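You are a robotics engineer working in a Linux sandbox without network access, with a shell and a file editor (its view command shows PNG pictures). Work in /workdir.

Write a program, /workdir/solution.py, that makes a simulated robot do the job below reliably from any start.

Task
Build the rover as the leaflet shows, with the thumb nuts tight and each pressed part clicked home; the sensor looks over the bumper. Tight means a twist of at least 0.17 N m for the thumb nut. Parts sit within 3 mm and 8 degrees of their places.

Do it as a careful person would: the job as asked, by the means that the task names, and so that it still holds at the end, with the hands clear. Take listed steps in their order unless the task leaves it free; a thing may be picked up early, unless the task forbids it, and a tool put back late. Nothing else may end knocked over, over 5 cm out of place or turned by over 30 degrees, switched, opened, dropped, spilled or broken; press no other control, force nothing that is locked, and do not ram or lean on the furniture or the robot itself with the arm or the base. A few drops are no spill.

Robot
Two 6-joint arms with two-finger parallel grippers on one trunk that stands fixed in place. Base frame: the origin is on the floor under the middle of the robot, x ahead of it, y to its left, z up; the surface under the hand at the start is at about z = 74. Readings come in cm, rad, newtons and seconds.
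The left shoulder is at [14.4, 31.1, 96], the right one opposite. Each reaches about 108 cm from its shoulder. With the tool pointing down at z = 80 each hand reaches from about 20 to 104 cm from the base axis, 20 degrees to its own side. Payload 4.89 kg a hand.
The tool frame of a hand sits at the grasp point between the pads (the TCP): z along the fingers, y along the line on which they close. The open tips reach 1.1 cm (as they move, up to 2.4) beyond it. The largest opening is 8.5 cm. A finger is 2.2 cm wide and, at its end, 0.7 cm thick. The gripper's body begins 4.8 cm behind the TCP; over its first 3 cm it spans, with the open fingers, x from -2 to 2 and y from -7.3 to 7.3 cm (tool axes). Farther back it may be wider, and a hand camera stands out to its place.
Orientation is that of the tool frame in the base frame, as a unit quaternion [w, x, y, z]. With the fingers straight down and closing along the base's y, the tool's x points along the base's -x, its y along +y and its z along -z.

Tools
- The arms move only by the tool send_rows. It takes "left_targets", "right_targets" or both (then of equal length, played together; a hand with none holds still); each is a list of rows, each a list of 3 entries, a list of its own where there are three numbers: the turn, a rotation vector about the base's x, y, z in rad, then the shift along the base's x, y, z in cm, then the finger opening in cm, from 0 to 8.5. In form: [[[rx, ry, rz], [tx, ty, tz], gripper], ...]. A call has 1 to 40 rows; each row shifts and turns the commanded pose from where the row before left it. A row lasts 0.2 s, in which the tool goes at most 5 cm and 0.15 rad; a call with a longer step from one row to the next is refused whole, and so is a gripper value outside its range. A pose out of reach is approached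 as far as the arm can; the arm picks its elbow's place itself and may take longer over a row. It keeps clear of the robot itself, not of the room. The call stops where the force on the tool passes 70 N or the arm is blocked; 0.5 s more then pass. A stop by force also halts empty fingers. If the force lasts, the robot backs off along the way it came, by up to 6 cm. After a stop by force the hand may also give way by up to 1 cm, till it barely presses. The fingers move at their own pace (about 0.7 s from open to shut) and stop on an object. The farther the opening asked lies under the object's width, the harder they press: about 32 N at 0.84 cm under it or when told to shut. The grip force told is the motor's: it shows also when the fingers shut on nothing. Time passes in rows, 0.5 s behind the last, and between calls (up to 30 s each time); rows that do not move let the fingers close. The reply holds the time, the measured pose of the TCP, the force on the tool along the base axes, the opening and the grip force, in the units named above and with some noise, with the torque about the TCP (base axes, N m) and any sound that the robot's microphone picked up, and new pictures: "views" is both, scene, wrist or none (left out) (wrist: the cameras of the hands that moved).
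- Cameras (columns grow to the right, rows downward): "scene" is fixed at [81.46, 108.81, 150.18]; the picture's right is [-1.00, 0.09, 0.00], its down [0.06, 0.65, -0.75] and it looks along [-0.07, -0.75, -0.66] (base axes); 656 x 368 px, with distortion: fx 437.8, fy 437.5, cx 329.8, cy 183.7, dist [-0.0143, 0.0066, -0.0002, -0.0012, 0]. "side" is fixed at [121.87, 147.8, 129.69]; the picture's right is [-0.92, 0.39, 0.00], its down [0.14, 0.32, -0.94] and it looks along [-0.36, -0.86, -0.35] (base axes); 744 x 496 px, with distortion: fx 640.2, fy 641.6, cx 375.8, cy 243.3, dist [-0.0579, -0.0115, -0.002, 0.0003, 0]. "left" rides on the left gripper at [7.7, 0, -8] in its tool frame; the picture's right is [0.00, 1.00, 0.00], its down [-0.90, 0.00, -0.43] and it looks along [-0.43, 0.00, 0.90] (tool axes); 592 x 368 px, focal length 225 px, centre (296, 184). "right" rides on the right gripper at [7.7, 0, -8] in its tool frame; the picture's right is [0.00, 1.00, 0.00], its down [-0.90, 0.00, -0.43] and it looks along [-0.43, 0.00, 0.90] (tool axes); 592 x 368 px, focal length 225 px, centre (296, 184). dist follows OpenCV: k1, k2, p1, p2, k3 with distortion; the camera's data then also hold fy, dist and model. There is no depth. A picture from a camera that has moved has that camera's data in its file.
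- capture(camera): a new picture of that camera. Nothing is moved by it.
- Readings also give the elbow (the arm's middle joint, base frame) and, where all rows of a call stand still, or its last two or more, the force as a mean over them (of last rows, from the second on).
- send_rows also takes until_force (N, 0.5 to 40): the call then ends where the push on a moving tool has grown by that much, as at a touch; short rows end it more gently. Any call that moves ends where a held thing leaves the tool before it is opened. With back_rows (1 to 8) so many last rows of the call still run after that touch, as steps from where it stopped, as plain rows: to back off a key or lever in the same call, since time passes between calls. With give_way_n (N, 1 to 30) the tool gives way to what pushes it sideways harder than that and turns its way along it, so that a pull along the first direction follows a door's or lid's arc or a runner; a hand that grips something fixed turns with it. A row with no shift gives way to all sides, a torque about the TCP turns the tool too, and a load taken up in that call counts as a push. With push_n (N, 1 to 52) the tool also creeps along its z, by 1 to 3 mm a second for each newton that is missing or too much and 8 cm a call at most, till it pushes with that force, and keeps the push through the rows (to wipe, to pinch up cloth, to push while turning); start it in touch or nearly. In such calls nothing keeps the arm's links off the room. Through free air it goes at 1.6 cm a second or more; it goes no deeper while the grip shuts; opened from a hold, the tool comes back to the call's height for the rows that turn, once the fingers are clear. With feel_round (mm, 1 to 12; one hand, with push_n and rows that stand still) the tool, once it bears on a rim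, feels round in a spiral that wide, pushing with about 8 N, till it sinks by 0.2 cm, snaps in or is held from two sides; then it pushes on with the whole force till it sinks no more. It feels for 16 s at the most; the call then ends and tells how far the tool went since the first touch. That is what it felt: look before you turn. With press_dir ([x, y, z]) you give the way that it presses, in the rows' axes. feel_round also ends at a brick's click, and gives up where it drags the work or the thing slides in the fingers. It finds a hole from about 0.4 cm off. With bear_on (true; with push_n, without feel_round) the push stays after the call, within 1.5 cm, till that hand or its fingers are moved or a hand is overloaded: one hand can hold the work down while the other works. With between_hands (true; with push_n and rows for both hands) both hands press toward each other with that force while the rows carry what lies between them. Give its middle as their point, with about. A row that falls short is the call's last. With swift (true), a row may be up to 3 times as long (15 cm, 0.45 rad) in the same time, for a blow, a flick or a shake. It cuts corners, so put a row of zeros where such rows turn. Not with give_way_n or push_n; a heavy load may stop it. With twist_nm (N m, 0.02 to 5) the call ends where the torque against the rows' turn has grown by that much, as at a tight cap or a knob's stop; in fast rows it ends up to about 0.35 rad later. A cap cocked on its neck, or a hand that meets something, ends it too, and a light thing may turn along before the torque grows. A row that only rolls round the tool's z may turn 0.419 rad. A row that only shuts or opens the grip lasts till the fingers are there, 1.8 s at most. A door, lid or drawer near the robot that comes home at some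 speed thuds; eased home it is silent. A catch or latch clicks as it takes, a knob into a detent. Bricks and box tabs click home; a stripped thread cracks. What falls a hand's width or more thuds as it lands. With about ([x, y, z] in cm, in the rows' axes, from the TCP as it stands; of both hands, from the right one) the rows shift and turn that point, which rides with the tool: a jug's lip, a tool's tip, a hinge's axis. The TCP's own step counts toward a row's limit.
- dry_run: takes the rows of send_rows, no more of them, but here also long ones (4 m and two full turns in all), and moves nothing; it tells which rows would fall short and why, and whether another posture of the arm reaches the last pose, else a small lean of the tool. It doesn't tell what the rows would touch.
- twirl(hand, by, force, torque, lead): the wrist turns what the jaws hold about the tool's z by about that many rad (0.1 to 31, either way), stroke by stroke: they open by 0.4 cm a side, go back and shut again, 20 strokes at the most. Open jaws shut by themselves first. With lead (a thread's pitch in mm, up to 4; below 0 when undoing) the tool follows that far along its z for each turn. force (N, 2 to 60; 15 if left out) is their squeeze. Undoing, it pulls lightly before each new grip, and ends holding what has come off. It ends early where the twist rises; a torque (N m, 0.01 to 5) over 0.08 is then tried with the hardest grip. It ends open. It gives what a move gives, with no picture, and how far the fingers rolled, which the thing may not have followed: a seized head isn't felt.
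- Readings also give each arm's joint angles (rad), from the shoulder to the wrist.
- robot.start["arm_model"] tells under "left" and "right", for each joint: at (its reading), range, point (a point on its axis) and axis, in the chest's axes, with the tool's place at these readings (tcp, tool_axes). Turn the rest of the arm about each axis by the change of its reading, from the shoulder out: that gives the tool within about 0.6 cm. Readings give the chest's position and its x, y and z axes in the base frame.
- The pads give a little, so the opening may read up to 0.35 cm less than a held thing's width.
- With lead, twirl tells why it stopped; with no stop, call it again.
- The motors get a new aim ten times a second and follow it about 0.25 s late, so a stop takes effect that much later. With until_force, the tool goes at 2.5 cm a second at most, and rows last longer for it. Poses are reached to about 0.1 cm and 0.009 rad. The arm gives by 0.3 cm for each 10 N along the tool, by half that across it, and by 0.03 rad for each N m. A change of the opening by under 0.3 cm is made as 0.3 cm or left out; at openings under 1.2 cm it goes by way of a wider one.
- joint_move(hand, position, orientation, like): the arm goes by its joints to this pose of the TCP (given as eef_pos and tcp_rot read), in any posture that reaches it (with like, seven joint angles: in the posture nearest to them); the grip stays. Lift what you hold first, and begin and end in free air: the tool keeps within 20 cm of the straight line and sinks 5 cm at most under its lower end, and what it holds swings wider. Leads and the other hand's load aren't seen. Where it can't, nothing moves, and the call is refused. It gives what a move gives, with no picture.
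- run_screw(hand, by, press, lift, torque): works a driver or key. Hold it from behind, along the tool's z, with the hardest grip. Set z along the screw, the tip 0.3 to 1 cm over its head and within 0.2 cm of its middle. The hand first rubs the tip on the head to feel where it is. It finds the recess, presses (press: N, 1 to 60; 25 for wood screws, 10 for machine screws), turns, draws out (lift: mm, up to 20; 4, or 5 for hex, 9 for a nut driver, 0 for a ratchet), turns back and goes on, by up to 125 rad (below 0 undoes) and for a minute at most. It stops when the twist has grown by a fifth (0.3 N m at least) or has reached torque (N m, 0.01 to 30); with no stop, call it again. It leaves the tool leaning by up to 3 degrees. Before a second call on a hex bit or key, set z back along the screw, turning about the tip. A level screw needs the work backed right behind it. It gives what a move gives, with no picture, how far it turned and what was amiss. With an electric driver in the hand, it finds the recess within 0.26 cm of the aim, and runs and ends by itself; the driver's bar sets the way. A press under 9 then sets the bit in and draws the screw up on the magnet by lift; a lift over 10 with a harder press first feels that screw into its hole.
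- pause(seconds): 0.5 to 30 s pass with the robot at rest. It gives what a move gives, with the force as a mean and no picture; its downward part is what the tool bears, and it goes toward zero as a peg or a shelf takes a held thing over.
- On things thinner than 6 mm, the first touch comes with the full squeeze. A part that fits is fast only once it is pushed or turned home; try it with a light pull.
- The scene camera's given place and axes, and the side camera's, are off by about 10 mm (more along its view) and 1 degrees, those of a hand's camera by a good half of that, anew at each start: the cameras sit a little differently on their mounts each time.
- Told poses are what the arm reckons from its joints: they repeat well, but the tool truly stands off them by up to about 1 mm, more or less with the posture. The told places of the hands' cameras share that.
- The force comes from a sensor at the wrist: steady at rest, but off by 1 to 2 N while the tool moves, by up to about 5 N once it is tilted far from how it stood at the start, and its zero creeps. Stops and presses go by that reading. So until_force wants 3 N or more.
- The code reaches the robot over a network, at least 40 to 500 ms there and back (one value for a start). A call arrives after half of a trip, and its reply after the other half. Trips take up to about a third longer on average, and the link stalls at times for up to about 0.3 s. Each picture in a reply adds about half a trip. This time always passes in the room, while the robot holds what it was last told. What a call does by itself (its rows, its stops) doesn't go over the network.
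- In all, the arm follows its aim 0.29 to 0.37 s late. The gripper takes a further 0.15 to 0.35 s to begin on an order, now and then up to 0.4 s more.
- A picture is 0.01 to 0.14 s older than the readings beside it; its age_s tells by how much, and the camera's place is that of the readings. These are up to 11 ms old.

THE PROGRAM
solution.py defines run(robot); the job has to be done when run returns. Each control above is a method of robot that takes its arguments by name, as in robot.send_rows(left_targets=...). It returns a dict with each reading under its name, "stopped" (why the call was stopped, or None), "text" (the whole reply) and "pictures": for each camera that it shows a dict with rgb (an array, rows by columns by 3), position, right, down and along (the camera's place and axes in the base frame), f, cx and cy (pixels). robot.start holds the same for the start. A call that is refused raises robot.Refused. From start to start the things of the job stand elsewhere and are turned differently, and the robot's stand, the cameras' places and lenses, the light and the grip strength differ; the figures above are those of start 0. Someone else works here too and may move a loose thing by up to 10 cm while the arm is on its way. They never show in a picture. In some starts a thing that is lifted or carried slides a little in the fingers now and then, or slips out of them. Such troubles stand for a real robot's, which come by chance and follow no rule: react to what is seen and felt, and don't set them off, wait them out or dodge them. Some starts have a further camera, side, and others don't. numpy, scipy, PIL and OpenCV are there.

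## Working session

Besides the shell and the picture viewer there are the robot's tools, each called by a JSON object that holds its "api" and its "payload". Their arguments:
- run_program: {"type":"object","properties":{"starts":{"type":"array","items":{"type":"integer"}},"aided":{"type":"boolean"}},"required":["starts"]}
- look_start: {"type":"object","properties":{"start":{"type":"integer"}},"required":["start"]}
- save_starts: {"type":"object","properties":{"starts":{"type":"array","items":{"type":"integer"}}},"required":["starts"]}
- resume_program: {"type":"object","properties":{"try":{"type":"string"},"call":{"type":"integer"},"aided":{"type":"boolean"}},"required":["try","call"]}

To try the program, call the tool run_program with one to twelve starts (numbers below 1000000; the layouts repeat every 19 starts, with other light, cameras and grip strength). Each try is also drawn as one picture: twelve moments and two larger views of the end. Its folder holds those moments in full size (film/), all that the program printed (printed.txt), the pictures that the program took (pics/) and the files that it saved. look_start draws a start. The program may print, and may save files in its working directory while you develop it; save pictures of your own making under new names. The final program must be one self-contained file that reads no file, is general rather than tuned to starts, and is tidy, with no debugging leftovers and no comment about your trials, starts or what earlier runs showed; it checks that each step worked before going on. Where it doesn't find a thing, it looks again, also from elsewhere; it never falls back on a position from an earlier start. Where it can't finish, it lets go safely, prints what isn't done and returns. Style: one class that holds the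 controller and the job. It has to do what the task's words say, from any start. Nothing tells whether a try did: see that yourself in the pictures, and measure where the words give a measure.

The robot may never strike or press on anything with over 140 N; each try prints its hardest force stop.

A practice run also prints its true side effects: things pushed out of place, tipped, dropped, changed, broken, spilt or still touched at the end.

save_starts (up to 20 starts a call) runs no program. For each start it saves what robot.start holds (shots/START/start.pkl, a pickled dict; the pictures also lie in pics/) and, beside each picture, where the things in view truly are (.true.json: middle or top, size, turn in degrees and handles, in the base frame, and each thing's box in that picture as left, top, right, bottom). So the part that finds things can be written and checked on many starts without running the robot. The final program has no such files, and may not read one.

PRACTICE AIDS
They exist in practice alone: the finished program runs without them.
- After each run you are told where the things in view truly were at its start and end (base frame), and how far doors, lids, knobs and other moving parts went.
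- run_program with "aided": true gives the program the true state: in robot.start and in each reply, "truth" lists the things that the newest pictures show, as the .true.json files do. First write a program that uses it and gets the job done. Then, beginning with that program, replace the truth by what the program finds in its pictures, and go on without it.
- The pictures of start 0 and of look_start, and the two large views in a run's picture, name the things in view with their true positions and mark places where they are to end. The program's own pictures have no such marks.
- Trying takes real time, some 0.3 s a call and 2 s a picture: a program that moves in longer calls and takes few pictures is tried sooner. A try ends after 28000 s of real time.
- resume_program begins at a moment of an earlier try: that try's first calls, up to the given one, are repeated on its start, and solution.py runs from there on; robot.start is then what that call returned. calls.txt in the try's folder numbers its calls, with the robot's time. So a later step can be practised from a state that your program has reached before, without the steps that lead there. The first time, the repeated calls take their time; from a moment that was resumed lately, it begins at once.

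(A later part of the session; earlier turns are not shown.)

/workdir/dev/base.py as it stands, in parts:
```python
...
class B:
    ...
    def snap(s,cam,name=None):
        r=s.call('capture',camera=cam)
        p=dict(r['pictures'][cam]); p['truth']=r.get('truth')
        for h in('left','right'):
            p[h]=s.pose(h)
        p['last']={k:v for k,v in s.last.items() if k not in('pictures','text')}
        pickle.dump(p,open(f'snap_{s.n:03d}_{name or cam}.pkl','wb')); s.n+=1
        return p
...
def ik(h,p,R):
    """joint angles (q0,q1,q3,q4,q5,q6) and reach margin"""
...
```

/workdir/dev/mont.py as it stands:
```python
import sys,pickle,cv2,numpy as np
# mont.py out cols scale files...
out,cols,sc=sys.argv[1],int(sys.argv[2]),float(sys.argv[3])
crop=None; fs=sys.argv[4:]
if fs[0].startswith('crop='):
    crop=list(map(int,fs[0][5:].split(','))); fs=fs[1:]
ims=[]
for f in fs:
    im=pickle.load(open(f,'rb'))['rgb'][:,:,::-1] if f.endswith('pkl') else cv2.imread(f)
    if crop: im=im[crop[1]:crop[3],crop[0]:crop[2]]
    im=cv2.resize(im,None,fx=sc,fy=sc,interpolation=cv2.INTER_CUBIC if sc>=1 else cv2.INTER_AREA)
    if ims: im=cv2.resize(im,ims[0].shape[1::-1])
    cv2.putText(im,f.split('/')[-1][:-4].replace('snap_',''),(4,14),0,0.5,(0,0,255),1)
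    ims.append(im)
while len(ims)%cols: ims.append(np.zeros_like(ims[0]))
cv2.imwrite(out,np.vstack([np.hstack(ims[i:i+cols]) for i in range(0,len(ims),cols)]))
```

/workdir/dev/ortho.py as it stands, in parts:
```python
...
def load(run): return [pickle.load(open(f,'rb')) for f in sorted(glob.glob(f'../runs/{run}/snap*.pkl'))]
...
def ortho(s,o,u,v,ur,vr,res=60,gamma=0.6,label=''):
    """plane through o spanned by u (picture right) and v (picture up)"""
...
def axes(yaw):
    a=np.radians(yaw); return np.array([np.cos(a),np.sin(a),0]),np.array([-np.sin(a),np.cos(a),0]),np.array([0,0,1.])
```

View /workdir/v/a.png

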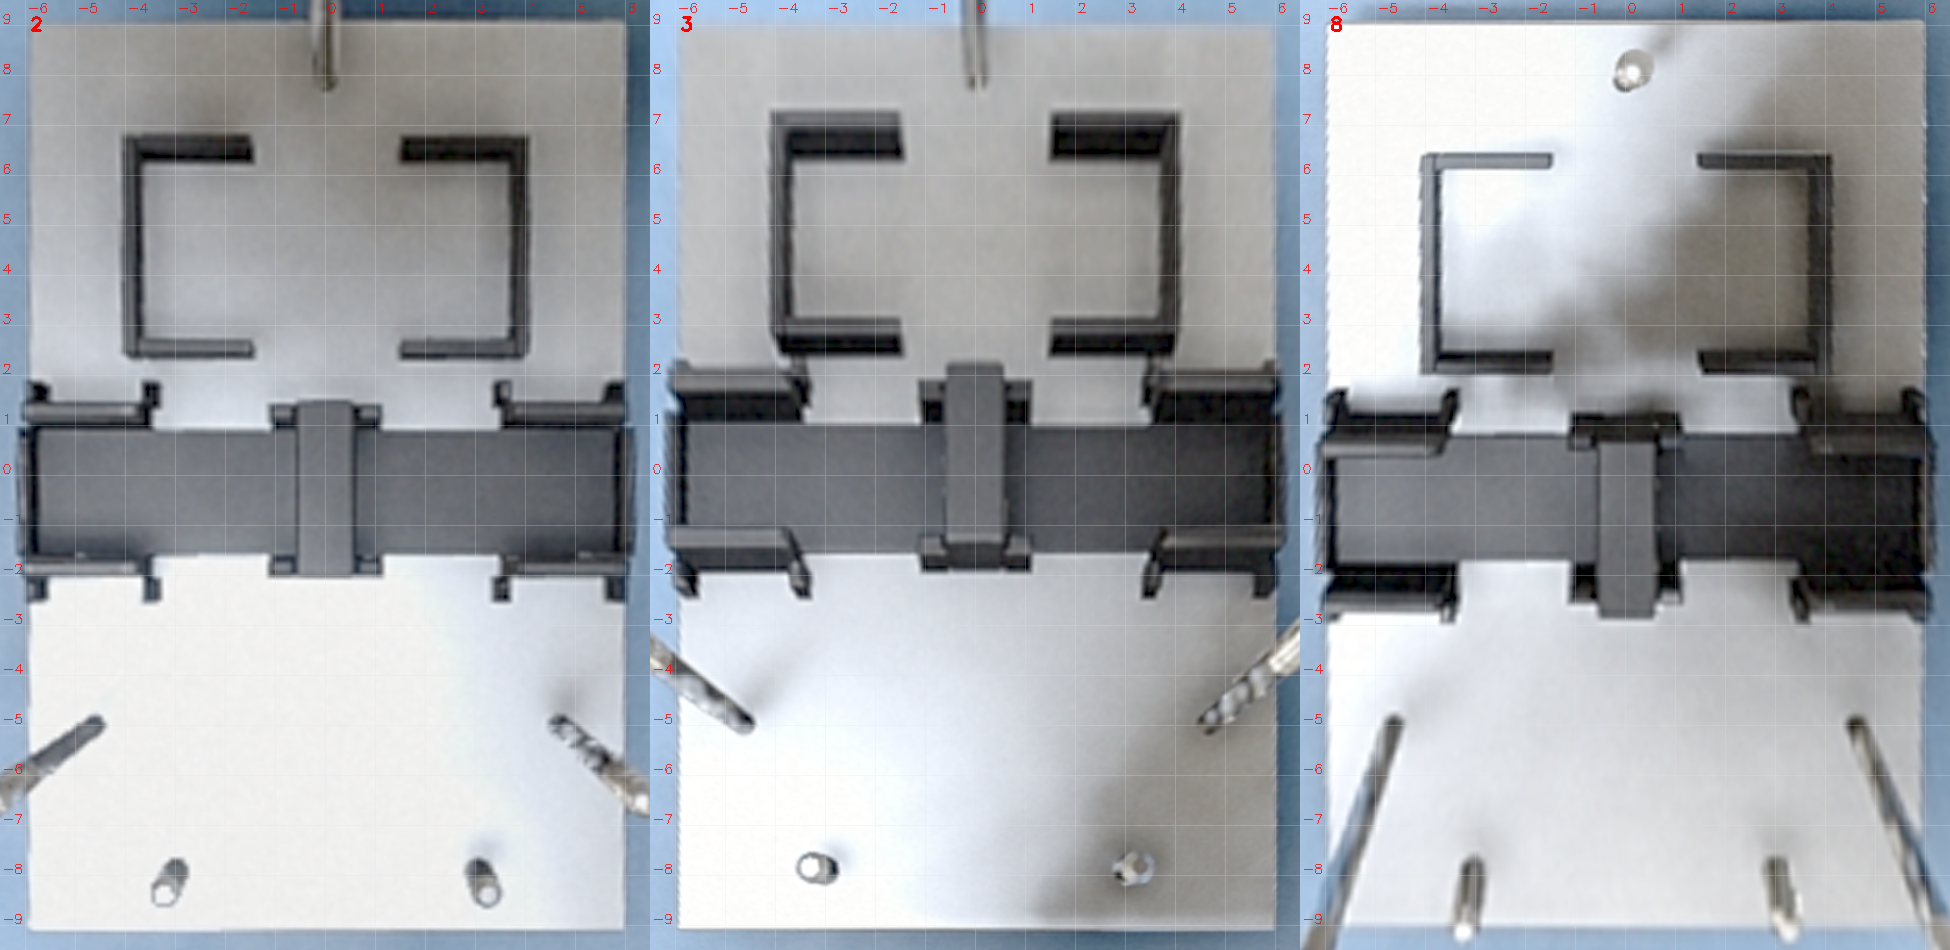

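```bash
cd /workdir/dev; python3 -c "
from ortho import *
S=load('003_start0'); 
X,Y,Z=axes(45); o=np.array([94.0,44.2,75.2])
r1=[ortho(S[i],o,X,Y,(-4,4),(-2.5,2.5),60,label='mo%d'%i) for i in (14,13)]
X,Y,Z=axes(-134+90); o=np.array([88.6,49.9,74.0]); 
r1.append(ortho(S[18],o+Y*-0.9,X,Z,(-4,4),(-1,4),60,label='clip'))
X,Y,Z=axes(-57); o=np.array([107.2,49.8,77.6]); 
r1.append(ortho(S[25],o+Y*-0.9,X,Z,(-4,4),(-4.5,3.5),60,label='wheel')[:300])
X,Y,Z=axes(-152); o=np.array([73.5,9.7,76.0])
d=[ortho(S[i],o,X,Y,(-6,6),(-8.2,8.2),40,label='deck%d'%i) for i in (26,28,29)]
X,Y,Z=axes(-57); o=np.array([107.2,49.8,77.6]); 
d.append(ortho(S[25],o+Y*-0.9,X,Z,(-4,4),(-4.5,-4.5+656/60),60,label='wheel')[:656])
cv2.imwrite('../v/a.png',np.vstack([np.hstack(r1),np.hstack([x[:656] for x in d])]))
"
```

```text
(no output)
```

View /workdir/v/a.png

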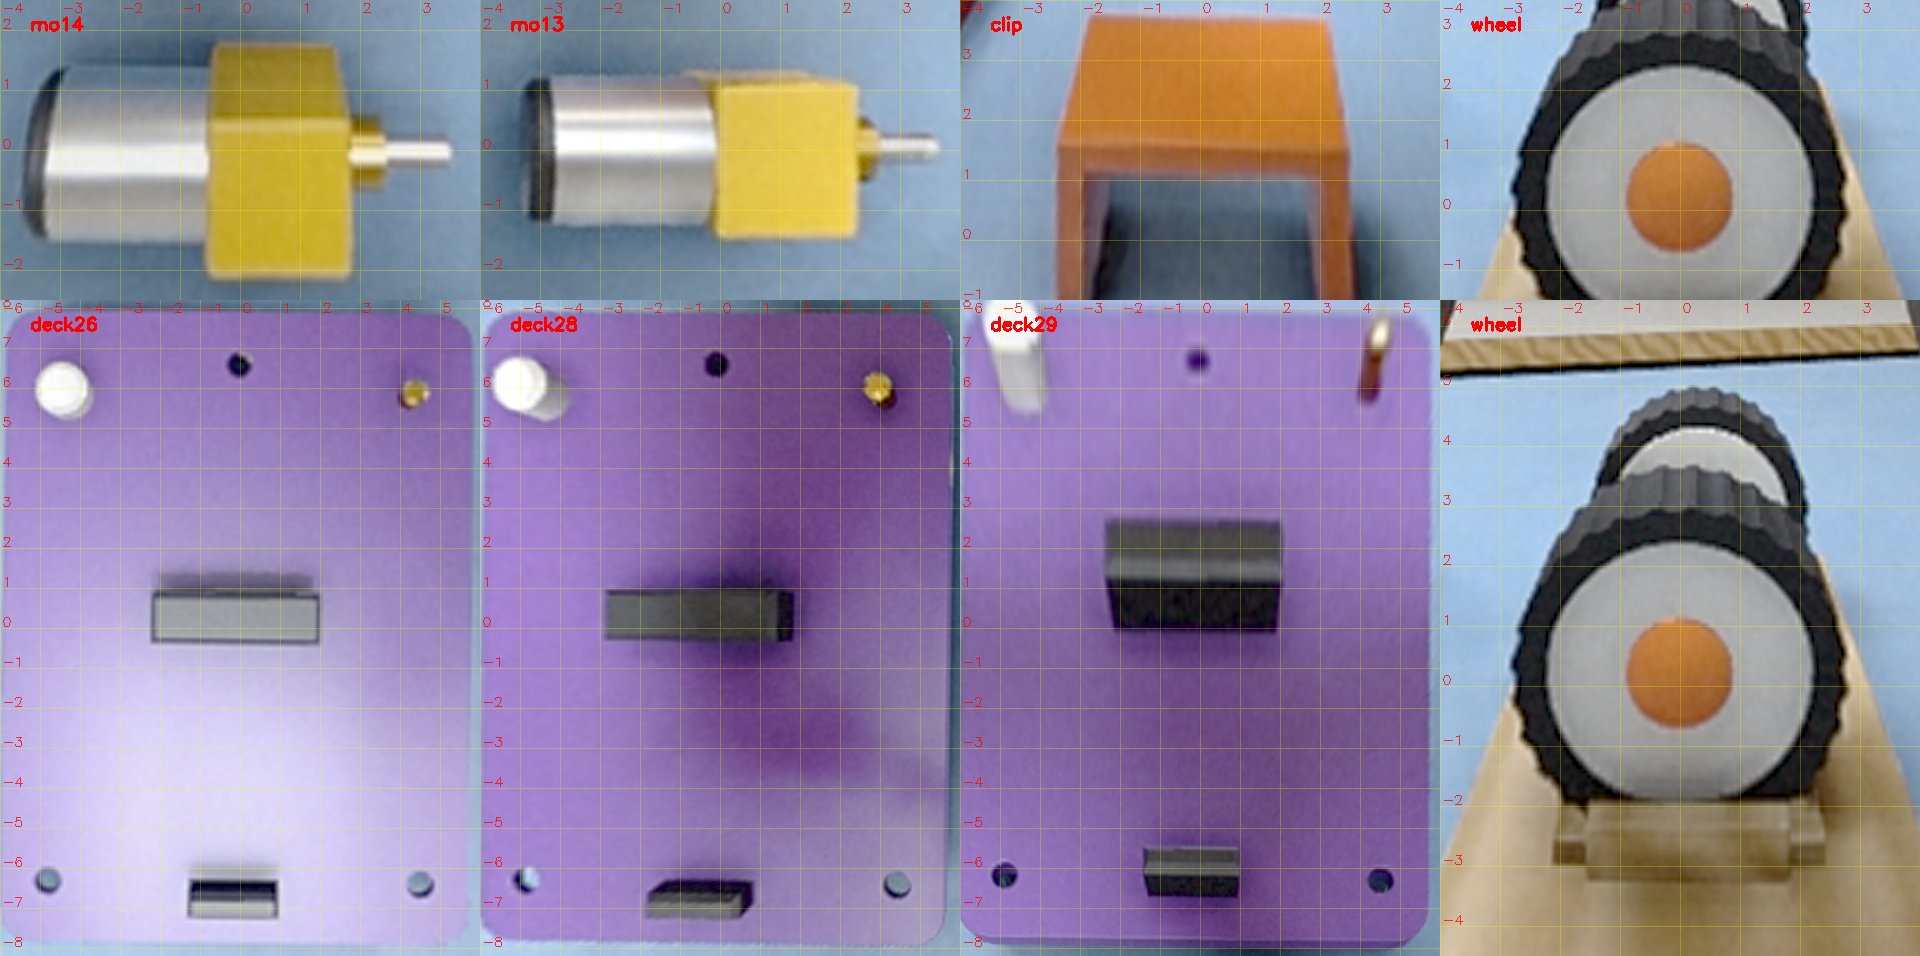

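```bash
cd /workdir
cd dev; cat > core.py <<'E'
import numpy as np
import cv2
from scipy.spatial.transform import Rotation

X, Y, Z = np.eye(3)


# ---------------------------------------------------------------- frames

def unit(v):
    v = np.asarray(v, float)
    return v / np.linalg.norm(v)


def frame(shift=(0, 0, 0), turn=(0, 0, 0)):
    """4 x 4 transform from a shift and a rotation vector."""
    T = np.eye(4)
    T[:3, :3] = Rotation.from_rotvec(np.asarray(turn, float)).as_matrix()
    T[:3, 3] = shift
    return T


def upright(x, y, z, yaw=0.0):
    return frame((x, y, z), (0, 0, yaw))


def inverse(T):
    out = np.eye(4)
    out[:3, :3] = T[:3, :3].T
    out[:3, 3] = -T[:3, :3].T @ T[:3, 3]
    return out


def apply(T, points):
    return np.asarray(points, float) @ T[:3, :3].T + T[:3, 3]


def rotvec(T):
    return Rotation.from_matrix(T[:3, :3]).as_rotvec()


def heading(v):
    return float(np.arctan2(v[1], v[0]))


def wrap(angle, period=2 * np.pi):
    return (angle + period / 2) % period - period / 2


def shifted(T, shift):
    out = T.copy()
    out[:3, 3] += shift
    return out


# ---------------------------------------------------------------- shapes

def outline(width, depth, radius=0.0):
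    """Rectangle with rounded corners, counter-clockwise."""
    points = []
    for k, (sx, sy) in enumerate(((1, 1), (-1, 1), (-1, -1), (1, -1))):
        for a in (k + np.linspace(0, 1, 5 if radius else 1)) * np.pi / 2:
            points.append((sx * (width / 2 - radius) + radius * np.cos(a),
                           sy * (depth / 2 - radius) + radius * np.sin(a)))
    return np.array(points)


def block(colour, x, y, z, radius=0.0, bevel=0.0):
    """Box between the given limits, with round upright corners and a bevelled top."""
    width, depth = abs(x[1] - x[0]), abs(y[1] - y[0])
    levels = [(z[0], 0), (z[1] - bevel, 0)] + ([(z[1], bevel)] if bevel else [])
    rings = []
    for height, inset in levels:
        ring = outline(width - 2 * inset, depth - 2 * inset, radius and max(radius - inset, 0.02))
        rings.append(np.c_[ring + [np.mean(x), np.mean(y)], np.full(len(ring), height)])
    return colour, np.array(rings)


def turned(colour, profile, at=(0, 0, 0), axis=2, sides=20):
    """Solid of revolution from (height, radius) pairs along one of the axes."""
    a = np.arange(sides) * 2 * np.pi / sides
    rings = np.array([np.c_[r * np.cos(a), r * np.sin(a), np.full(sides, h)] for h, r in profile])
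    return colour, np.roll(rings, axis + 1, axis=2) + at


def spot(colour, x, y, z, radius):
    return turned(colour, [(z, radius), (z + 0.004, radius)], (x, y, 0), sides=16)


class Shape:
    """A union of coloured convex solids: their planes for ray casting and their edges."""

    def __init__(self, solids):
        planes, ends, faces, owner, self.first, self.colours = [], [], [], [], [], []
        for index, (colour, rings) in enumerate(solids):
            m, n, _ = rings.shape
            after = np.roll(rings, -1, axis=1)
            normal = np.cross(after[1:] - rings[:-1], rings[1:] - after[:-1]).reshape(-1, 3)
            caps = [np.cross(rings[i] - rings[i, 0], after[i] - rings[i, 0]).sum(0) for i in (0, -1)]
            normal = np.vstack([normal, caps])
            point = np.vstack([rings[:-1].reshape(-1, 3), rings[0, 0], rings[-1, 0]])
            normal /= np.linalg.norm(normal, axis=1, keepdims=True)
            normal *= np.sign((normal * (point - rings.mean((0, 1)))).sum(1))[:, None]
            first = sum(map(len, planes))
            side = first + np.arange((m - 1) * n).reshape(m - 1, n)
            stack = np.vstack([np.full(n, side.max() + 1), side, np.full(n, side.max() + 2)])
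            planes.append(np.c_[normal, (normal * point).sum(1)])
            ends += [np.stack([rings, after], 2).reshape(-1, 2, 3),
                     np.stack([rings[:-1], rings[1:]], 2).reshape(-1, 2, 3)]
            faces += [np.c_[stack[:-1].ravel(), stack[1:].ravel()],
                      np.c_[side.ravel(), np.roll(side, 1, axis=1).ravel()]]
            owner += [index] * ((2 * m - 1) * n)
            self.first.append(first)
            self.colours.append(colour)
        self.planes, self.ends, self.faces = np.vstack(planes), np.vstack(ends), np.vstack(faces)
        self.owner = np.array(owner)
        self.sharp = np.prod(self.planes[self.faces, :3], axis=1).sum(1) < 0.5
        self.middles = np.array([rings.mean((0, 1)) for _, rings in solids])
        self.radii = np.array([np.linalg.norm(rings - middle, axis=2).max()
                               for (_, rings), middle in zip(solids, self.middles)])
        self.low, self.high = self.ends.min((0, 1)), self.ends.max((0, 1))
        self.first.append(len(self.planes))

    def cast(self, origin, rays):
        """Distance, solid and plane of the first hit of each unit ray (inf, -1, -1 for a miss)."""
        depth = np.full(len(rays), np.inf)
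        solid, plane = np.full((2, len(rays)), -1)
        toward = self.middles - origin
        near = (toward ** 2).sum(1) - (rays @ toward.T) ** 2 < self.radii ** 2
        room = self.planes[:, 3] - self.planes[:, :3] @ origin
        for k in np.flatnonzero(near.any(0)):
            which, part = np.flatnonzero(near[:, k]), slice(self.first[k], self.first[k + 1])
            slope = rays[which] @ self.planes[part, :3].T + 1e-12
            t = room[part] / slope
            enter = np.where(slope < 0, t, -np.inf)
            t_in = enter.max(1)
            hit = (t_in > 0) & (t_in < np.where(slope > 0, t, np.inf).min(1)) & (t_in < depth[which])
            which = which[hit]
            depth[which], solid[which], plane[which] = t_in[hit], k, self.first[k] + enter[hit].argmax(1)
        return depth, solid, plane
E
cat > models_dev.py <<'E'
from core import *
D=dict(
 ch_w=5.95,ch_f=-8.7,ch_r=9.4,ch_top=1.5,ch_bot=1.2,stud_x=4.6,stud_y=-4.6,stud_ry=8.3,stud_r=0.2,thr_r=0.25,thr_z=5.4,stud_top=6.9,
 pin_x=3.0,pin_y=-7.6,pin_r=0.25,pin_top=2.4,fl_y=1.25,fl_z=1.7,cb_x=0.5,cb_y=1.55,cb_z=3.1,ce_x=1.05,ce_z=2.4,
 wall_x0=3.4,wall_x1=5.7,wall_y0=1.25,wall_y1=1.55,wall_z=2.7,end_x0=5.7,end_x1=5.95,end_z=2.3,g_x0=3.3,g_x1=3.6,g_x2=5.5,g_x3=5.8,g_y=2.1,g_z=2.2,
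 b_x0=3.6,b_x1=3.9,b_gap=1.45,b_y0=2.75,b_y1=3.05,b_y2=6.6,b_y3=6.9,b_z=2.1,
 m_back=-3.4,m_cap=-3.05,m_capr=1.15,m_canr=1.2,m_g0=-0.45,m_g1=1.7,m_gw=1.2,m_boss=2.3,m_bossr=0.5,m_tip=3.4,m_shr=0.2,
 c_w=0.9,c_y=2.1,c_in=1.72,c_z=3.06,c_zin=2.7,
 w_r=2.75,w_w=0.9,w_hub=2.2,w_cap=0.87,w_hole=0.25,w_hz=0.01,w_cz=0.02,
 ba_x=3.5,ba_y=1.7,ba_z=2.2,ba_r=0.4,ba_b=0.15,ba_lx=2.1,ba_ly=1.1,ba_l0=-2.1,
 bu_x=5.5,bu_y=1.1,bu_z=2.2,bu_r=0.5,
 sp_r=0.8,sp_z=3.6,sp_h=0.3,
 d_x=5.7,d_y0=-7.8,d_y1=7.8,d_z=0.4,d_r=1.0,d_hr=0.3,d_hx=4.6,d_hy=-6.3,d_hry=6.6,h_x=2.0,h_y0=0.0,h_y1=1.2,h_z=1.2,h_b=0.1,s_x=1.0,s_y0=-6.9,s_y1=-6.3,s_z=1.0,
 pg_x=-4.1,pg_y=5.8,pg_r=0.6,pg_z=1.2,an_x=4.2,an_y=5.8,an_r=0.3,an_z=1.5,
 n_r=1.2,n_z=1.2,n_h=0.28,
 se_x=1.9,se_y=0.7,se_z=2.2,se_r=0.2,se_ex=1.0,se_ez=1.2,se_er=0.7,se_ey=1.2,se_dr=0.55,
 co_x=2.4,co_y=2.2,co_z=2.0,co_r=0.25,co_sx=1.9,co_s0=-0.1,co_s1=1.8,co_bx=1.2,co_by=-1.25,co_br=0.33,
 a_r0=0.8,a_z0=0.9,a_r1=0.55,a_z1=2.6,a_z2=3.0,a_r2=0.3,a_z3=6.2,a_r3=0.25,
 be_r0=1.05,be_z0=0.9,be_r1=1.0,be_z1=2.4,be_r2=0.75,be_z2=2.9,be_r3=0.3,be_z3=3.1)
class NS:
    def __init__(s,d): s.__dict__.update(d)
def chassis(d):
    d=NS(d); T=d.ch_top
    S=[block('metal',(-d.ch_w,d.ch_w),(d.ch_f,d.ch_r),(d.ch_bot,T)),
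       block('black',(-d.end_x0,d.end_x0),(-d.fl_y,d.fl_y),(T,d.fl_z)),
       block('black',(-d.cb_x,d.cb_x),(-d.cb_y,d.cb_y),(T,d.cb_z))]
    for x,y in((-d.stud_x,d.stud_y),(d.stud_x,d.stud_y),(0,d.stud_ry)):
        S+=[turned('steel',[(T,d.stud_r),(d.thr_z,d.stud_r)],(x,y,0),sides=12),
            turned('steel',[(d.thr_z,d.thr_r),(d.stud_top-0.15,d.thr_r),(d.stud_top,d.thr_r-0.1)],(x,y,0),sides=12)]
    for s in(-1,1):
        S+=[turned('steel',[(T,d.pin_r),(d.pin_top-0.1,d.pin_r),(d.pin_top,d.pin_r-0.08)],(s*d.pin_x,d.pin_y,0),sides=12),
            block('black',(s*d.end_x0,s*d.end_x1),(-d.fl_y,d.fl_y),(T,d.end_z)),
            block('black',(-d.ce_x,d.ce_x),(s*d.wall_y0,s*d.cb_y),(T,d.ce_z)),
            block('black',(s*d.b_x0,s*d.b_x1),(d.b_y0,d.b_y3),(T,d.b_z)),
            block('black',(s*d.b_gap,s*d.b_x0),(d.b_y0,d.b_y1),(T,d.b_z)),
            block('black',(s*d.b_gap,s*d.b_x0),(d.b_y2,d.b_y3),(T,d.b_z))]
        for t in(-1,1):
            S+=[block('black',(s*d.wall_x0,s*d.wall_x1),(t*d.wall_y0,t*d.wall_y1),(T,d.wall_z)),
                block('black',(s*d.g_x0,s*d.g_x1),(t*d.wall_y1,t*d.g_y),(T,d.g_z)),
                block('black',(s*d.g_x2,s*d.g_x3),(t*d.wall_y1,t*d.g_y),(T,d.g_z))]
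    return Shape(S)
def motor(d):
    d=NS(d); a=(0,0,1.2)
    return Shape([turned('black',[(d.m_back,d.m_capr),(d.m_cap,d.m_capr)],a,0),turned('metal',[(d.m_cap,d.m_canr),(d.m_g0,d.m_canr)],a,0),
      block('yellow',(d.m_g0,d.m_g1),(-d.m_gw,d.m_gw),(0,2*d.m_gw)),turned('brass',[(d.m_g1,d.m_bossr),(d.m_boss,d.m_bossr)],a,0,12),turned('steel',[(d.m_boss,d.m_shr),(d.m_tip,d.m_shr)],a,0,12)])
def clip(d):
    d=NS(d); x=(-d.c_w,d.c_w)
    return Shape([block('orange',x,(-d.c_y,d.c_y),(d.c_zin,d.c_z))]+[block('orange',x,(s*d.c_in,s*d.c_y),(0,d.c_zin)) for s in(-1,1)])
def wheel(d):
    d=NS(d); w=d.w_w
    return Shape([turned('black',[(-w,d.w_r),(w,d.w_r)],axis=0,sides=28),turned('white',[(-w-d.w_hz,d.w_hub),(w+d.w_hz,d.w_hub)],axis=0,sides=28),
      turned('orange',[(w,d.w_cap),(w+d.w_hz+d.w_cz,d.w_cap)],axis=0),turned('hole',[(-w-d.w_hz-.01,d.w_hole),(-w,d.w_hole)],axis=0,sides=12)])
def battery(d):
    d=NS(d)
    return Shape([block('green',(-d.ba_x,d.ba_x),(-d.ba_y,d.ba_y),(0,d.ba_z),d.ba_r,d.ba_b),block('label',(d.ba_l0,d.ba_lx),(-d.ba_ly,d.ba_ly),(d.ba_z,d.ba_z+.004))])
def bumper(d):
    d=NS(d); return Shape([block('red',(-d.bu_x,d.bu_x),(-d.bu_y,d.bu_y),(0,d.bu_z),d.bu_r)])
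def spacer(d):
    d=NS(d); return Shape([turned('white',[(0,d.sp_r),(d.sp_z,d.sp_r)]),spot('hole',0,0,d.sp_z,d.sp_h)])
def deck(d):
    d=NS(d); T=d.d_z
    return Shape([block('purple',(-d.d_x,d.d_x),(d.d_y0,d.d_y1),(0,T),d.d_r),block('black',(-d.h_x,d.h_x),(d.h_y0,d.h_y1),(T,d.h_z),0,d.h_b),block('black',(-d.s_x,d.s_x),(d.s_y0,d.s_y1),(T,d.s_z),0,d.h_b),
      turned('white',[(T,d.pg_r),(d.pg_z-.1,d.pg_r),(d.pg_z,d.pg_r-.1)],(d.pg_x,d.pg_y,0)),turned('brass',[(T,d.an_r),(d.an_z-.1,d.an_r),(d.an_z,d.an_r-.1)],(d.an_x,d.an_y,0),sides=12)]+
      [spot('hole',x,y,T,d.d_hr) for x,y in((-d.d_hx,d.d_hy),(d.d_hx,d.d_hy),(0,d.d_hry))])
def nut(d):
    d=NS(d); return Shape([turned('brass',[(0,d.n_r),(d.n_z,d.n_r)]),spot('hole',0,0,d.n_z,d.n_h)])
def sensor(d):
    d=NS(d); S=[block('teal',(-d.se_x,d.se_x),(-d.se_y,d.se_y),(0,d.se_z),d.se_r)]
    for s in(-1,1):
        S+=[turned('steel',[(-d.se_ey,d.se_er),(-d.se_y,d.se_er)],(s*d.se_ex,0,d.se_ez),1,16),turned('black',[(-d.se_ey-.005,d.se_dr),(-d.se_ey,d.se_dr)],(s*d.se_ex,0,d.se_ez),1,16)]
    return Shape(S)
def controller(d):
    d=NS(d); T=d.co_z
    return Shape([block('white',(-d.co_x,d.co_x),(-d.co_y,d.co_y),(0,T),d.co_r),block('screen',(-d.co_sx,d.co_sx),(d.co_s0,d.co_s1),(T,T+.004))]+[spot(c,k*d.co_bx,d.co_by,T,d.co_br) for k,c in((-1,'green'),(0,'black'),(1,'red'))])
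def antenna(d):
    d=NS(d); return Shape([turned('brass',[(0,d.a_r0),(d.a_z0,d.a_r0)]),turned('black',[(d.a_z0,d.a_r1),(d.a_z1,d.a_r1),(d.a_z2,d.a_r2)],sides=16),turned('black',[(d.a_z2,d.a_r2),(d.a_z3-.12,d.a_r3),(d.a_z3,d.a_r3-.12)],sides=16)])
def beacon(d):
    d=NS(d); return Shape([turned('black',[(0,d.be_r0),(d.be_z0,d.be_r0)]),turned('amber',[(d.be_z0,d.be_r1),(d.be_z1,d.be_r1),(d.be_z2,d.be_r2),(d.be_z3,d.be_r3)])])
MAKE=dict(chassis=chassis,motor=motor,clip=clip,wheel=wheel,battery=battery,bumper=bumper,spacer=spacer,deck=deck,nut=nut,sensor=sensor,controller=controller,antenna=antenna,beacon=beacon)
E
cat > track.py <<'E'
from core import *

LENS = frame((7.7, 0, -8))
LENS[:3, :3] = np.array([[0, 1, 0], [-0.9018, 0, -0.4322], [-0.4322, 0, 0.9018]]).T


class Thing:
    def __init__(self, kind, shape, pose):
        self.kind, self.shape, self.pose = kind, shape, pose


class View:
    """One picture with its camera; mount is the correction of the told camera frame."""

    def __init__(self, picture, mount, gap=8.5):
        axes = np.array([picture['right'], picture['down'], picture['along']], float).T
        self.told = np.eye(4)
        self.told[:3, :3] = Rotation.from_matrix(axes).as_matrix()
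        self.told[:3, 3] = picture['position']
        self.mount, self.gap = mount, gap
        self.centre = np.array([picture['cx'], picture['cy']]) - 0.5
        self.focal = float(picture['f'])
        self.rgb = picture['rgb'].astype(np.float32)
        self.opponent = self.rgb @ np.array([[.3, .5, -.17], [.59, -.42, -.33], [.11, -.08, .5]], np.float32)
        self.size = np.array(self.rgb.shape[1::-1])

    @property
    def pose(self):
        return self.told @ frame(self.mount[:3], self.mount[3:6])

    @property
    def f(self):
        return self.focal * (1 + self.mount[6])

    def project(self, points):
        q = apply(inverse(self.pose), points)
        return q[..., :2] / np.maximum(q[..., 2:], 0.1) * self.f + self.centre

    def rays(self, pixels):
        q = np.c_[(np.atleast_2d(pixels) - self.centre) / self.f, np.ones(len(np.atleast_2d(pixels)))]
        return (q / np.linalg.norm(q, axis=1, keepdims=True)) @ self.pose[:3, :3].T

    def at_height(self, pixels, z):
        rays, eye = self.rays(pixels), self.pose[:3, 3]
        return eye + rays * (z - eye[2]) / np.minimum(rays[:, 2:], -1e-3)

    def open_at(self, pixels):
        u, v = pixels.T
        inside = (u > 4) & (v > 4) & (u < self.size[0] - 5) & (v < self.size[1] - 5)
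        return inside & (v < 300) & ~((v > 218) & (abs(u - 296) > 80))

    def trace(self, pixels, things):
        """What the rays of these pixels meet first: distance, thing, solid and normal."""
        rays, eye = self.rays(pixels), self.pose[:3, 3]
        depth, normal = np.full(len(rays), np.inf), np.zeros((len(rays), 3))
        index, solid = np.full((2, len(rays)), -1)
        for k, thing in enumerate(things):
            R = thing.pose[:3, :3]
            d, s, plane = thing.shape.cast((eye - thing.pose[:3, 3]) @ R, rays @ R)
            hit = d < depth
            depth[hit], index[hit], solid[hit] = d[hit], k, s[hit]
            normal[hit] = thing.shape.planes[plane[hit], :3] @ R.T
        return depth, index, solid, normal


def sample(image, pixels):
    pixels = pixels.astype(np.float32)
    return cv2.remap(image, pixels[..., 0], pixels[..., 1], cv2.INTER_LINEAR, borderMode=cv2.BORDER_REPLICATE)


class Edges:
    """Points on the edges of a thing that a view should show, and the edges found near them."""

    def __init__(self, view, thing, others=(), spacing=2.5):
        self.view, self.thing, shape = view, thing, thing.shape
        eye = apply(inverse(thing.pose), view.pose[:3, 3])
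        facing = (shape.planes[:, :3] @ eye > shape.planes[:, 3])[shape.faces]
        rim = facing[:, 0] != facing[:, 1]
        edge = np.flatnonzero(rim | (facing.all(1) & shape.sharp))
        ends = view.project(apply(thing.pose, shape.ends[edge]))
        length = np.minimum(np.linalg.norm(ends[:, 1] - ends[:, 0], axis=1), 700) + 1e-6
        run = np.cumsum(length)
        marks = np.arange(spacing / 2, run[-1], spacing)
        k = np.searchsorted(run, marks)
        edge, part = edge[k], 1 - (run[k] - marks) / length[k]
        points = shape.ends[edge, 0] + part[:, None] * (shape.ends[edge, 1] - shape.ends[edge, 0])
        pixels = view.project(apply(thing.pose, points))
        normal = (ends[k, 1] - ends[k, 0])[:, ::-1] * [1, -1] / length[k, None]
        middle = view.project(apply(thing.pose, shape.middles[shape.owner[edge]]))
        normal *= np.where(((pixels - middle) * normal).sum(1) < 0, -1, 1)[:, None]
        things = [thing] + [t for t in others if t is not thing]
        n = len(edge)
        depth, index, solid, slope = view.trace(np.vstack([pixels - 0.6 * normal, pixels + 0.6 * normal]), things)
        colours = np.array(['table'] + [c for t in things for c in t.shape.colours])
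        first = np.cumsum([1] + [len(t.shape.colours) for t in things])
        colour = colours[np.where(index < 0, 0, first[index] + solid)]
        own = (index == 0) & (solid == np.tile(shape.owner[edge], 2))
        distance = np.linalg.norm(points - eye, axis=1)
        same = colour[:n] == colour[n:]
        keep = (view.open_at(pixels) & own[:n] & np.where(rim[edge], depth[n:] > distance - 0.15, own[n:])
                & ~(same & ((slope[:n] * slope[n:]).sum(1) > 0.6)))
        self.edge, self.part = edge[keep], part[keep]
        self.points, self.pixels, self.normal = points[keep], pixels[keep], normal[keep]
        self.inner, self.outer = colour[:n][keep], colour[n:][keep]
        self.trust = np.where(same[keep], 0.35, 1.0)

    def search(self, reach):
        """Rate every half pixel along each normal as the place of the edge."""
        self.steps = np.arange(-reach - 2, reach + 2.1, 0.5)
        if not len(self.points):
            self.score = self.place = np.zeros((0, len(self.steps)))
            return self
        line = self.pixels[:, None] + self.steps[:, None] * self.normal[:, None]
        along = (self.normal[:, ::-1] * [1, -1])[:, None]
        profile = sum(sample(self.view.opponent, line + k * along) for k in (-1, 0, 1)) / 3
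        step = np.zeros(profile.shape[:2], np.float32)
        step[:, 2:-2] = np.linalg.norm(profile[:, 3:-1] + profile[:, 4:] - profile[:, 1:-3] - profile[:, :-4], axis=2) / 2
        before, after = np.roll(step, 1, axis=1), np.roll(step, -1, axis=1)
        peak = (step > before) & (step >= after)
        peak[:, :3] = peak[:, -3:] = False
        self.place = self.steps + peak * 0.25 * (after - before) / np.maximum(2 * step - before - after, 1e-3)
        strongest = cv2.dilate(step, np.ones((1, 11), np.uint8))
        self.score = peak * step ** 2 / (step ** 2 + 12 ** 2) * (step / (strongest + 1e-3)) ** 0.7
        return self

    def gradient(self):
        """Shift of each point along its normal per step of the thing's pose (6) and of the mount (7)."""
        T = inverse(self.view.pose) @ self.thing.pose
        q = apply(T, self.points)
        slant = (self.normal * q[:, :2]).sum(1) / q[:, 2]
        a = np.c_[self.normal, -slant] * self.view.f / q[:, 2:]
        b = a @ T[:3, :3]
        return np.c_[b, np.cross(self.points, b), -a, -np.cross(q, a), slant * self.view.f]

    def match(self, shift, sigma):
        """For the points moved by shift: way to the likeliest edge, and its weight."""
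        gap = self.place - shift[:, None]
        weight = self.score * np.exp(-0.5 * (gap / sigma) ** 2)
        best = weight.argmax(1)[:, None] if len(gap) else np.zeros((0, 1), int)
        return np.take_along_axis(gap, best, 1)[:, 0], np.take_along_axis(weight, best, 1)[:, 0] * self.trust
E
cat > dims.py <<'E'
import sys,pickle,glob,json,os
from track import *
from models_dev import *
np.set_printoptions(precision=3,suppress=True,linewidth=150)
def load(run): return [pickle.load(open(f,'rb')) for f in sorted(glob.glob(f'/workdir/runs/{run}/snap*.pkl'))]
def overlay(view,things,box=None,sc=4,fitted=True):
    es=[Edges(view,t,things,1.5).search(3) for t in things]
    if box is None:
        p=es[0].pixels; lo=np.maximum(p.min(0)-8,0).astype(int); hi=(p.max(0)+8).astype(int); box=(*lo,*hi)
    im=view.rgb[box[1]:box[3],box[0]:box[2],::-1]; im=(255*(im/255)**.7).astype(np.uint8)
    if sc>20: sc=sc/max(im.shape[:2])
    im=cv2.resize(im,None,fx=sc,fy=sc,interpolation=cv2.INTER_CUBIC)
    for e in es:
        g,w=e.match(np.zeros(len(e.points)),.7)
        for p,k in zip(e.pixels,w/e.trust):
            cv2.circle(im,tuple((((p-box[:2]+.5)*sc-.5)*16).astype(int)),16,(0,255,0) if k>.3 else (0,0,255),-1,cv2.LINE_AA,4)
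    return im
def tile(ims,cols,path):
    h=max(i.shape[0] for i in ims); w=max(i.shape[1] for i in ims)
    ims=[cv2.copyMakeBorder(i,0,h-i.shape[0],0,w-i.shape[1],0) for i in ims]
    while len(ims)%cols: ims.append(np.zeros_like(ims[0]))
    cv2.imwrite(path,np.vstack([np.hstack(ims[i:i+cols]) for i in range(0,len(ims),cols)]))
def joint(items,V,D,keys,mount,sig=(3,2,1.5,1,.7,.7),cal=True,dsig=.15,others=()):
    """items: (thing, view indices, free 6-mask)"""
    D0=dict(D); things=[i[0] for i in items]+list(others)
    for s in sig:
        kinds={t.kind for t in things}; sh={k:MAKE[k](D) for k in kinds}
        for t in things: t.shape=sh[t.kind]
        dE={}
        for j,k in enumerate(keys):
            for kind in kinds:
                e=(MAKE[kind]({**D,k:D[k]+1e-3}).ends-sh[kind].ends)/1e-3
                if abs(e).max()>0: dE[kind,j]=e
        n=6*len(items)+7+len(keys); blocks=[]
        for i,(t,vs,free) in enumerate(items):
            for v in vs:
                e=Edges(V[v],t,things,2).search(max(2,2.5*s)); G=e.gradient(); J=np.zeros((len(G),n))
                J[:,6*i:6*i+6]=G[:,:6]*free; J[:,6*len(items):6*len(items)+7]=G[:,6:]*cal
                for (kind,j),d in dE.items():
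                    if kind==t.kind: J[:,6*len(items)+7+j]=(G[:,:3]*(d[e.edge,0]*(1-e.part[:,None])+d[e.edge,1]*e.part[:,None])).sum(1)
                blocks.append((e,J))
        x=np.zeros(n); P=np.r_[np.full(6*len(items)+7,1e-2),np.full(len(keys),1/dsig**2)]; x0=np.r_[np.zeros(6*len(items)+7),[D0[k]-D[k] for k in keys]]
        for it in range(5):
            A=np.diag(P); b=P*(x0-x); sw=sr=0
            for e,J in blocks:
                g,w=e.match(J@x,s); A+=J.T@(J*w[:,None]); b+=J.T@(w*g); sw+=w.sum(); sr+=(w*g*g).sum()
            x+=np.linalg.solve(A,b)
        for i,(t,vs,free) in enumerate(items): t.pose=t.pose@frame(x[6*i:6*i+3],x[6*i+3:6*i+6])
        mount+=x[6*len(items):6*len(items)+7]
        for j,k in enumerate(keys): D[k]+=x[6*len(items)+7+j]
    sd=np.sqrt(np.diag(np.linalg.inv(A)))[6*len(items)+7:]
    print('rms',np.sqrt(sr/sw),'mount',mount.round(4))
    if keys: print(' '.join(f'{k}={D[k]:.2f}'+('?' if e>.03 else '') for k,e in zip(keys,sd)))
    for t,_,_ in items: print(t.kind,t.pose[:3,3],np.degrees(heading(t.pose[:3,0])).round(2),t.pose[:2,2],end='; ')
    print()
FLAT=np.array([1,1,0,0,0,1.]); ROUND=np.array([1,1,0,0,0,0.]); ALL=np.ones(6)
E
cat > d1.py <<'E'
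from dims import *
S=load('003_start0'); mount=np.array([-0.358,0.428,-0.135,0.012,-0.001,0.015,0.001])
V=[View(s,mount) for s in S]
ch=Thing('chassis',None,upright(82.698,34.119,74,np.radians(-110.77))@frame((0,-.35,0)))
keys=[k for k in D if list(D).index(k)<list(D).index('m_back') and k!='ch_f']
joint([(ch,range(1,13),FLAT)],V,D,[],mount,sig=(2,1.5,1))
joint([(ch,range(1,13),FLAT)],V,D,keys+['ch_f'],mount)
pickle.dump((D,mount,ch.pose),open('d1.pkl','wb'))
tile([overlay(V[i],[ch],sc=980) for i in (6,12)],2,'../v/a.png')
E
time python3 d1.py
```

```text
Traceback (most recent call last):
  File "/workdir/dev/d1.py", line 3, in <module>
    V=[View(s,mount) for s in S]
       ~~~~^^^^^^^^^
  File "/workdir/dev/track.py", line 16, in __init__
    axes = np.array([picture['right'], picture['down'], picture['along']], float).T
           ~~~~~~~~^^^^^^^^^^^^^^^^^^^^^^^^^^^^^^^^^^^^^^^^^^^^^^^^^^^^^^^^^^^^^^
ValueError: setting an array element with a sequence. The requested array has an inhomogeneous shape after 1 dimensions. The detected shape was (3,) + inhomogeneous part.

real	0m1.106s
user	0m0.773s
sys	0m0.391s
```

View /workdir/v/a.png

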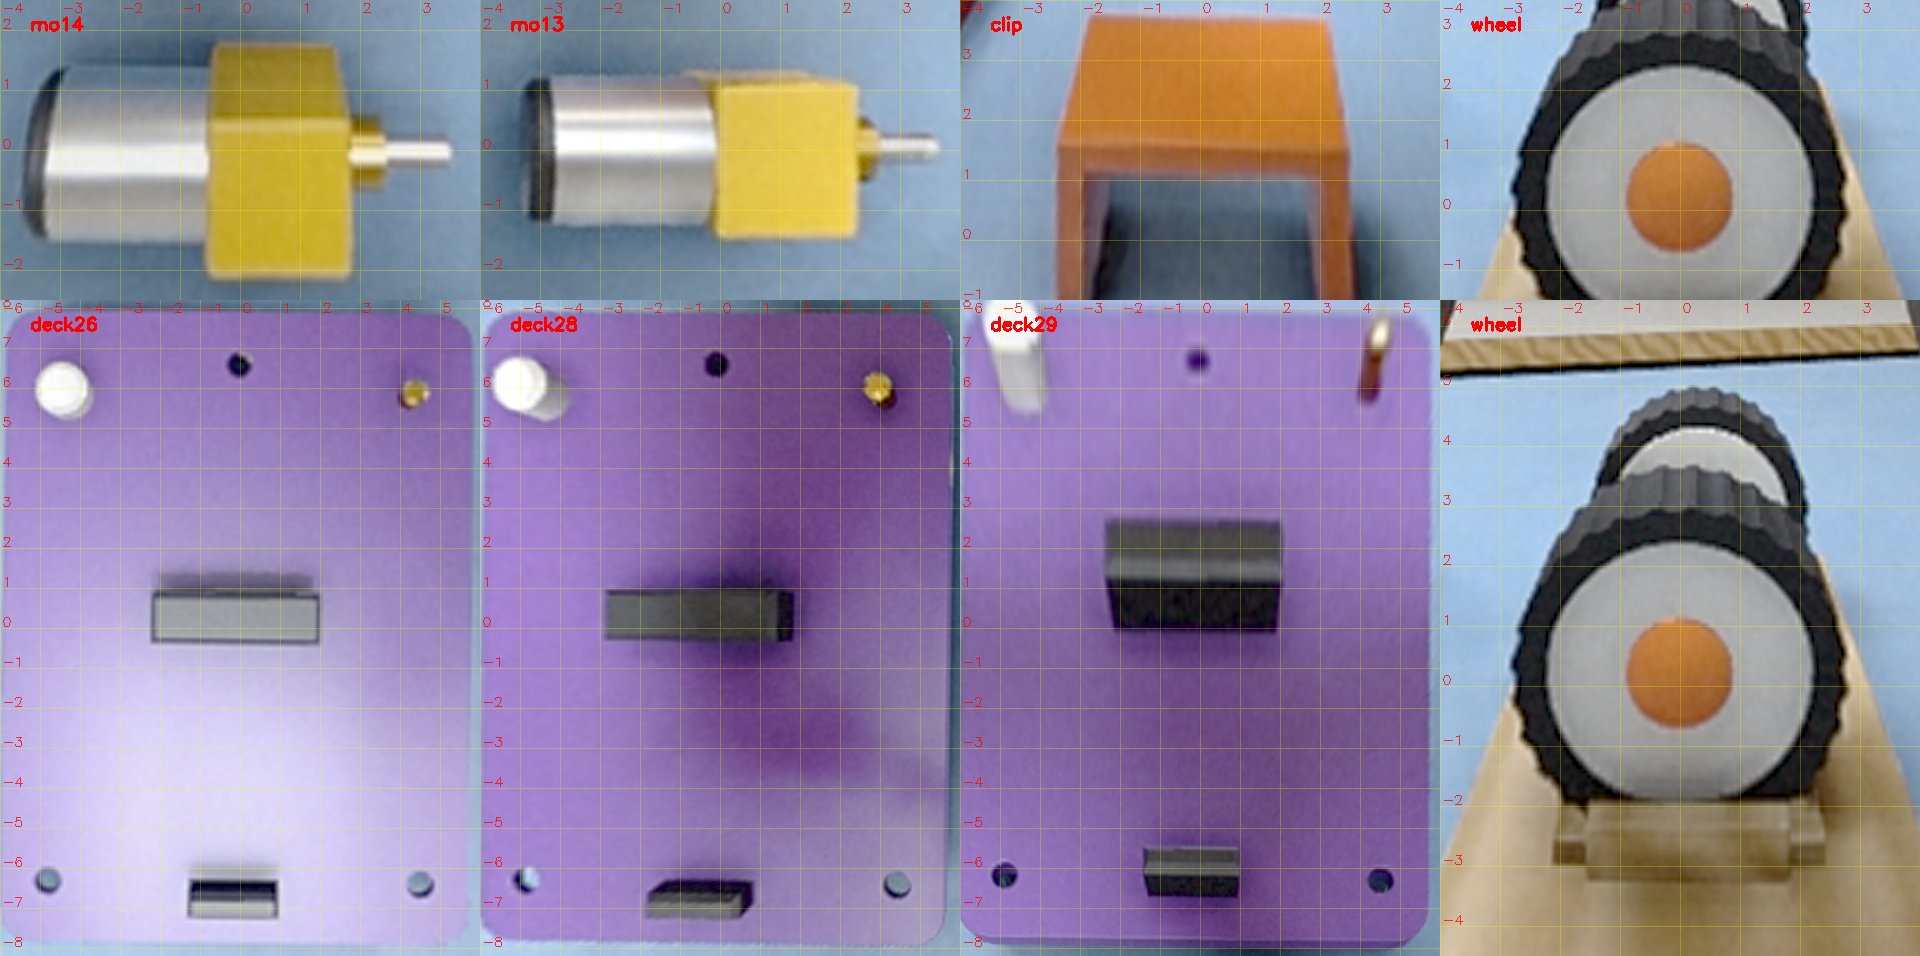

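```bash
cd /workdir/dev; sed -i "s/p\[h\]=s.pose(h)/p['pose_'+h]=s.pose(h)/" base.py
python3 - <<'E'
import pickle,glob,numpy as np
for f in glob.glob('/workdir/runs/00[23]_start0/snap*.pkl'):
    d=pickle.load(open(f,'rb')); d['pose_right']=d['right']; d['pose_left']=d.pop('left'); d['right']=np.cross(d['down'],d['along']); pickle.dump(d,open(f,'wb'))
E
time python3 d1.py
```

```text
rms 0.5953991631158033 mount [-0.361  0.268 -0.052  0.006  0.     0.01  -0.003]
chassis [82.345 34.233 74.   ] -110.5 [0. 0.]; 
rms 0.3212438638121302 mount [-0.338  0.308 -0.155  0.005 -0.001  0.011 -0.006]
ch_w=5.97 ch_r=9.48 ch_top=1.57 ch_bot=1.46 stud_x=4.66 stud_y=-4.66 stud_ry=8.30 stud_r=0.23 thr_r=0.24 thr_z=5.33? stud_top=7.08 pin_x=3.04 pin_y=-7.60 pin_r=0.29 pin_top=2.73 fl_y=1.26 fl_z=1.69 cb_x=0.53 cb_y=1.65 cb_z=2.92 ce_x=1.09 ce_z=2.42 wall_x0=3.46 wall_x1=5.72 wall_y0=1.28 wall_y1=1.66 wall_z=2.73 end_x0=6.01 end_x1=6.01 end_z=2.14 g_x0=3.31 g_x1=3.57 g_x2=5.55 g_x3=5.82 g_y=2.16 g_z=2.24 b_x0=3.67 b_x1=3.93 b_gap=1.46 b_y0=2.66 b_y1=2.92 b_y2=6.61 b_y3=6.87 b_z=2.34 ch_f=-8.75
chassis [82.367 34.234 74.   ] -110.54 [0. 0.]; 
real	0m13.573s
user	0m10.754s
sys	0m4.392s
```

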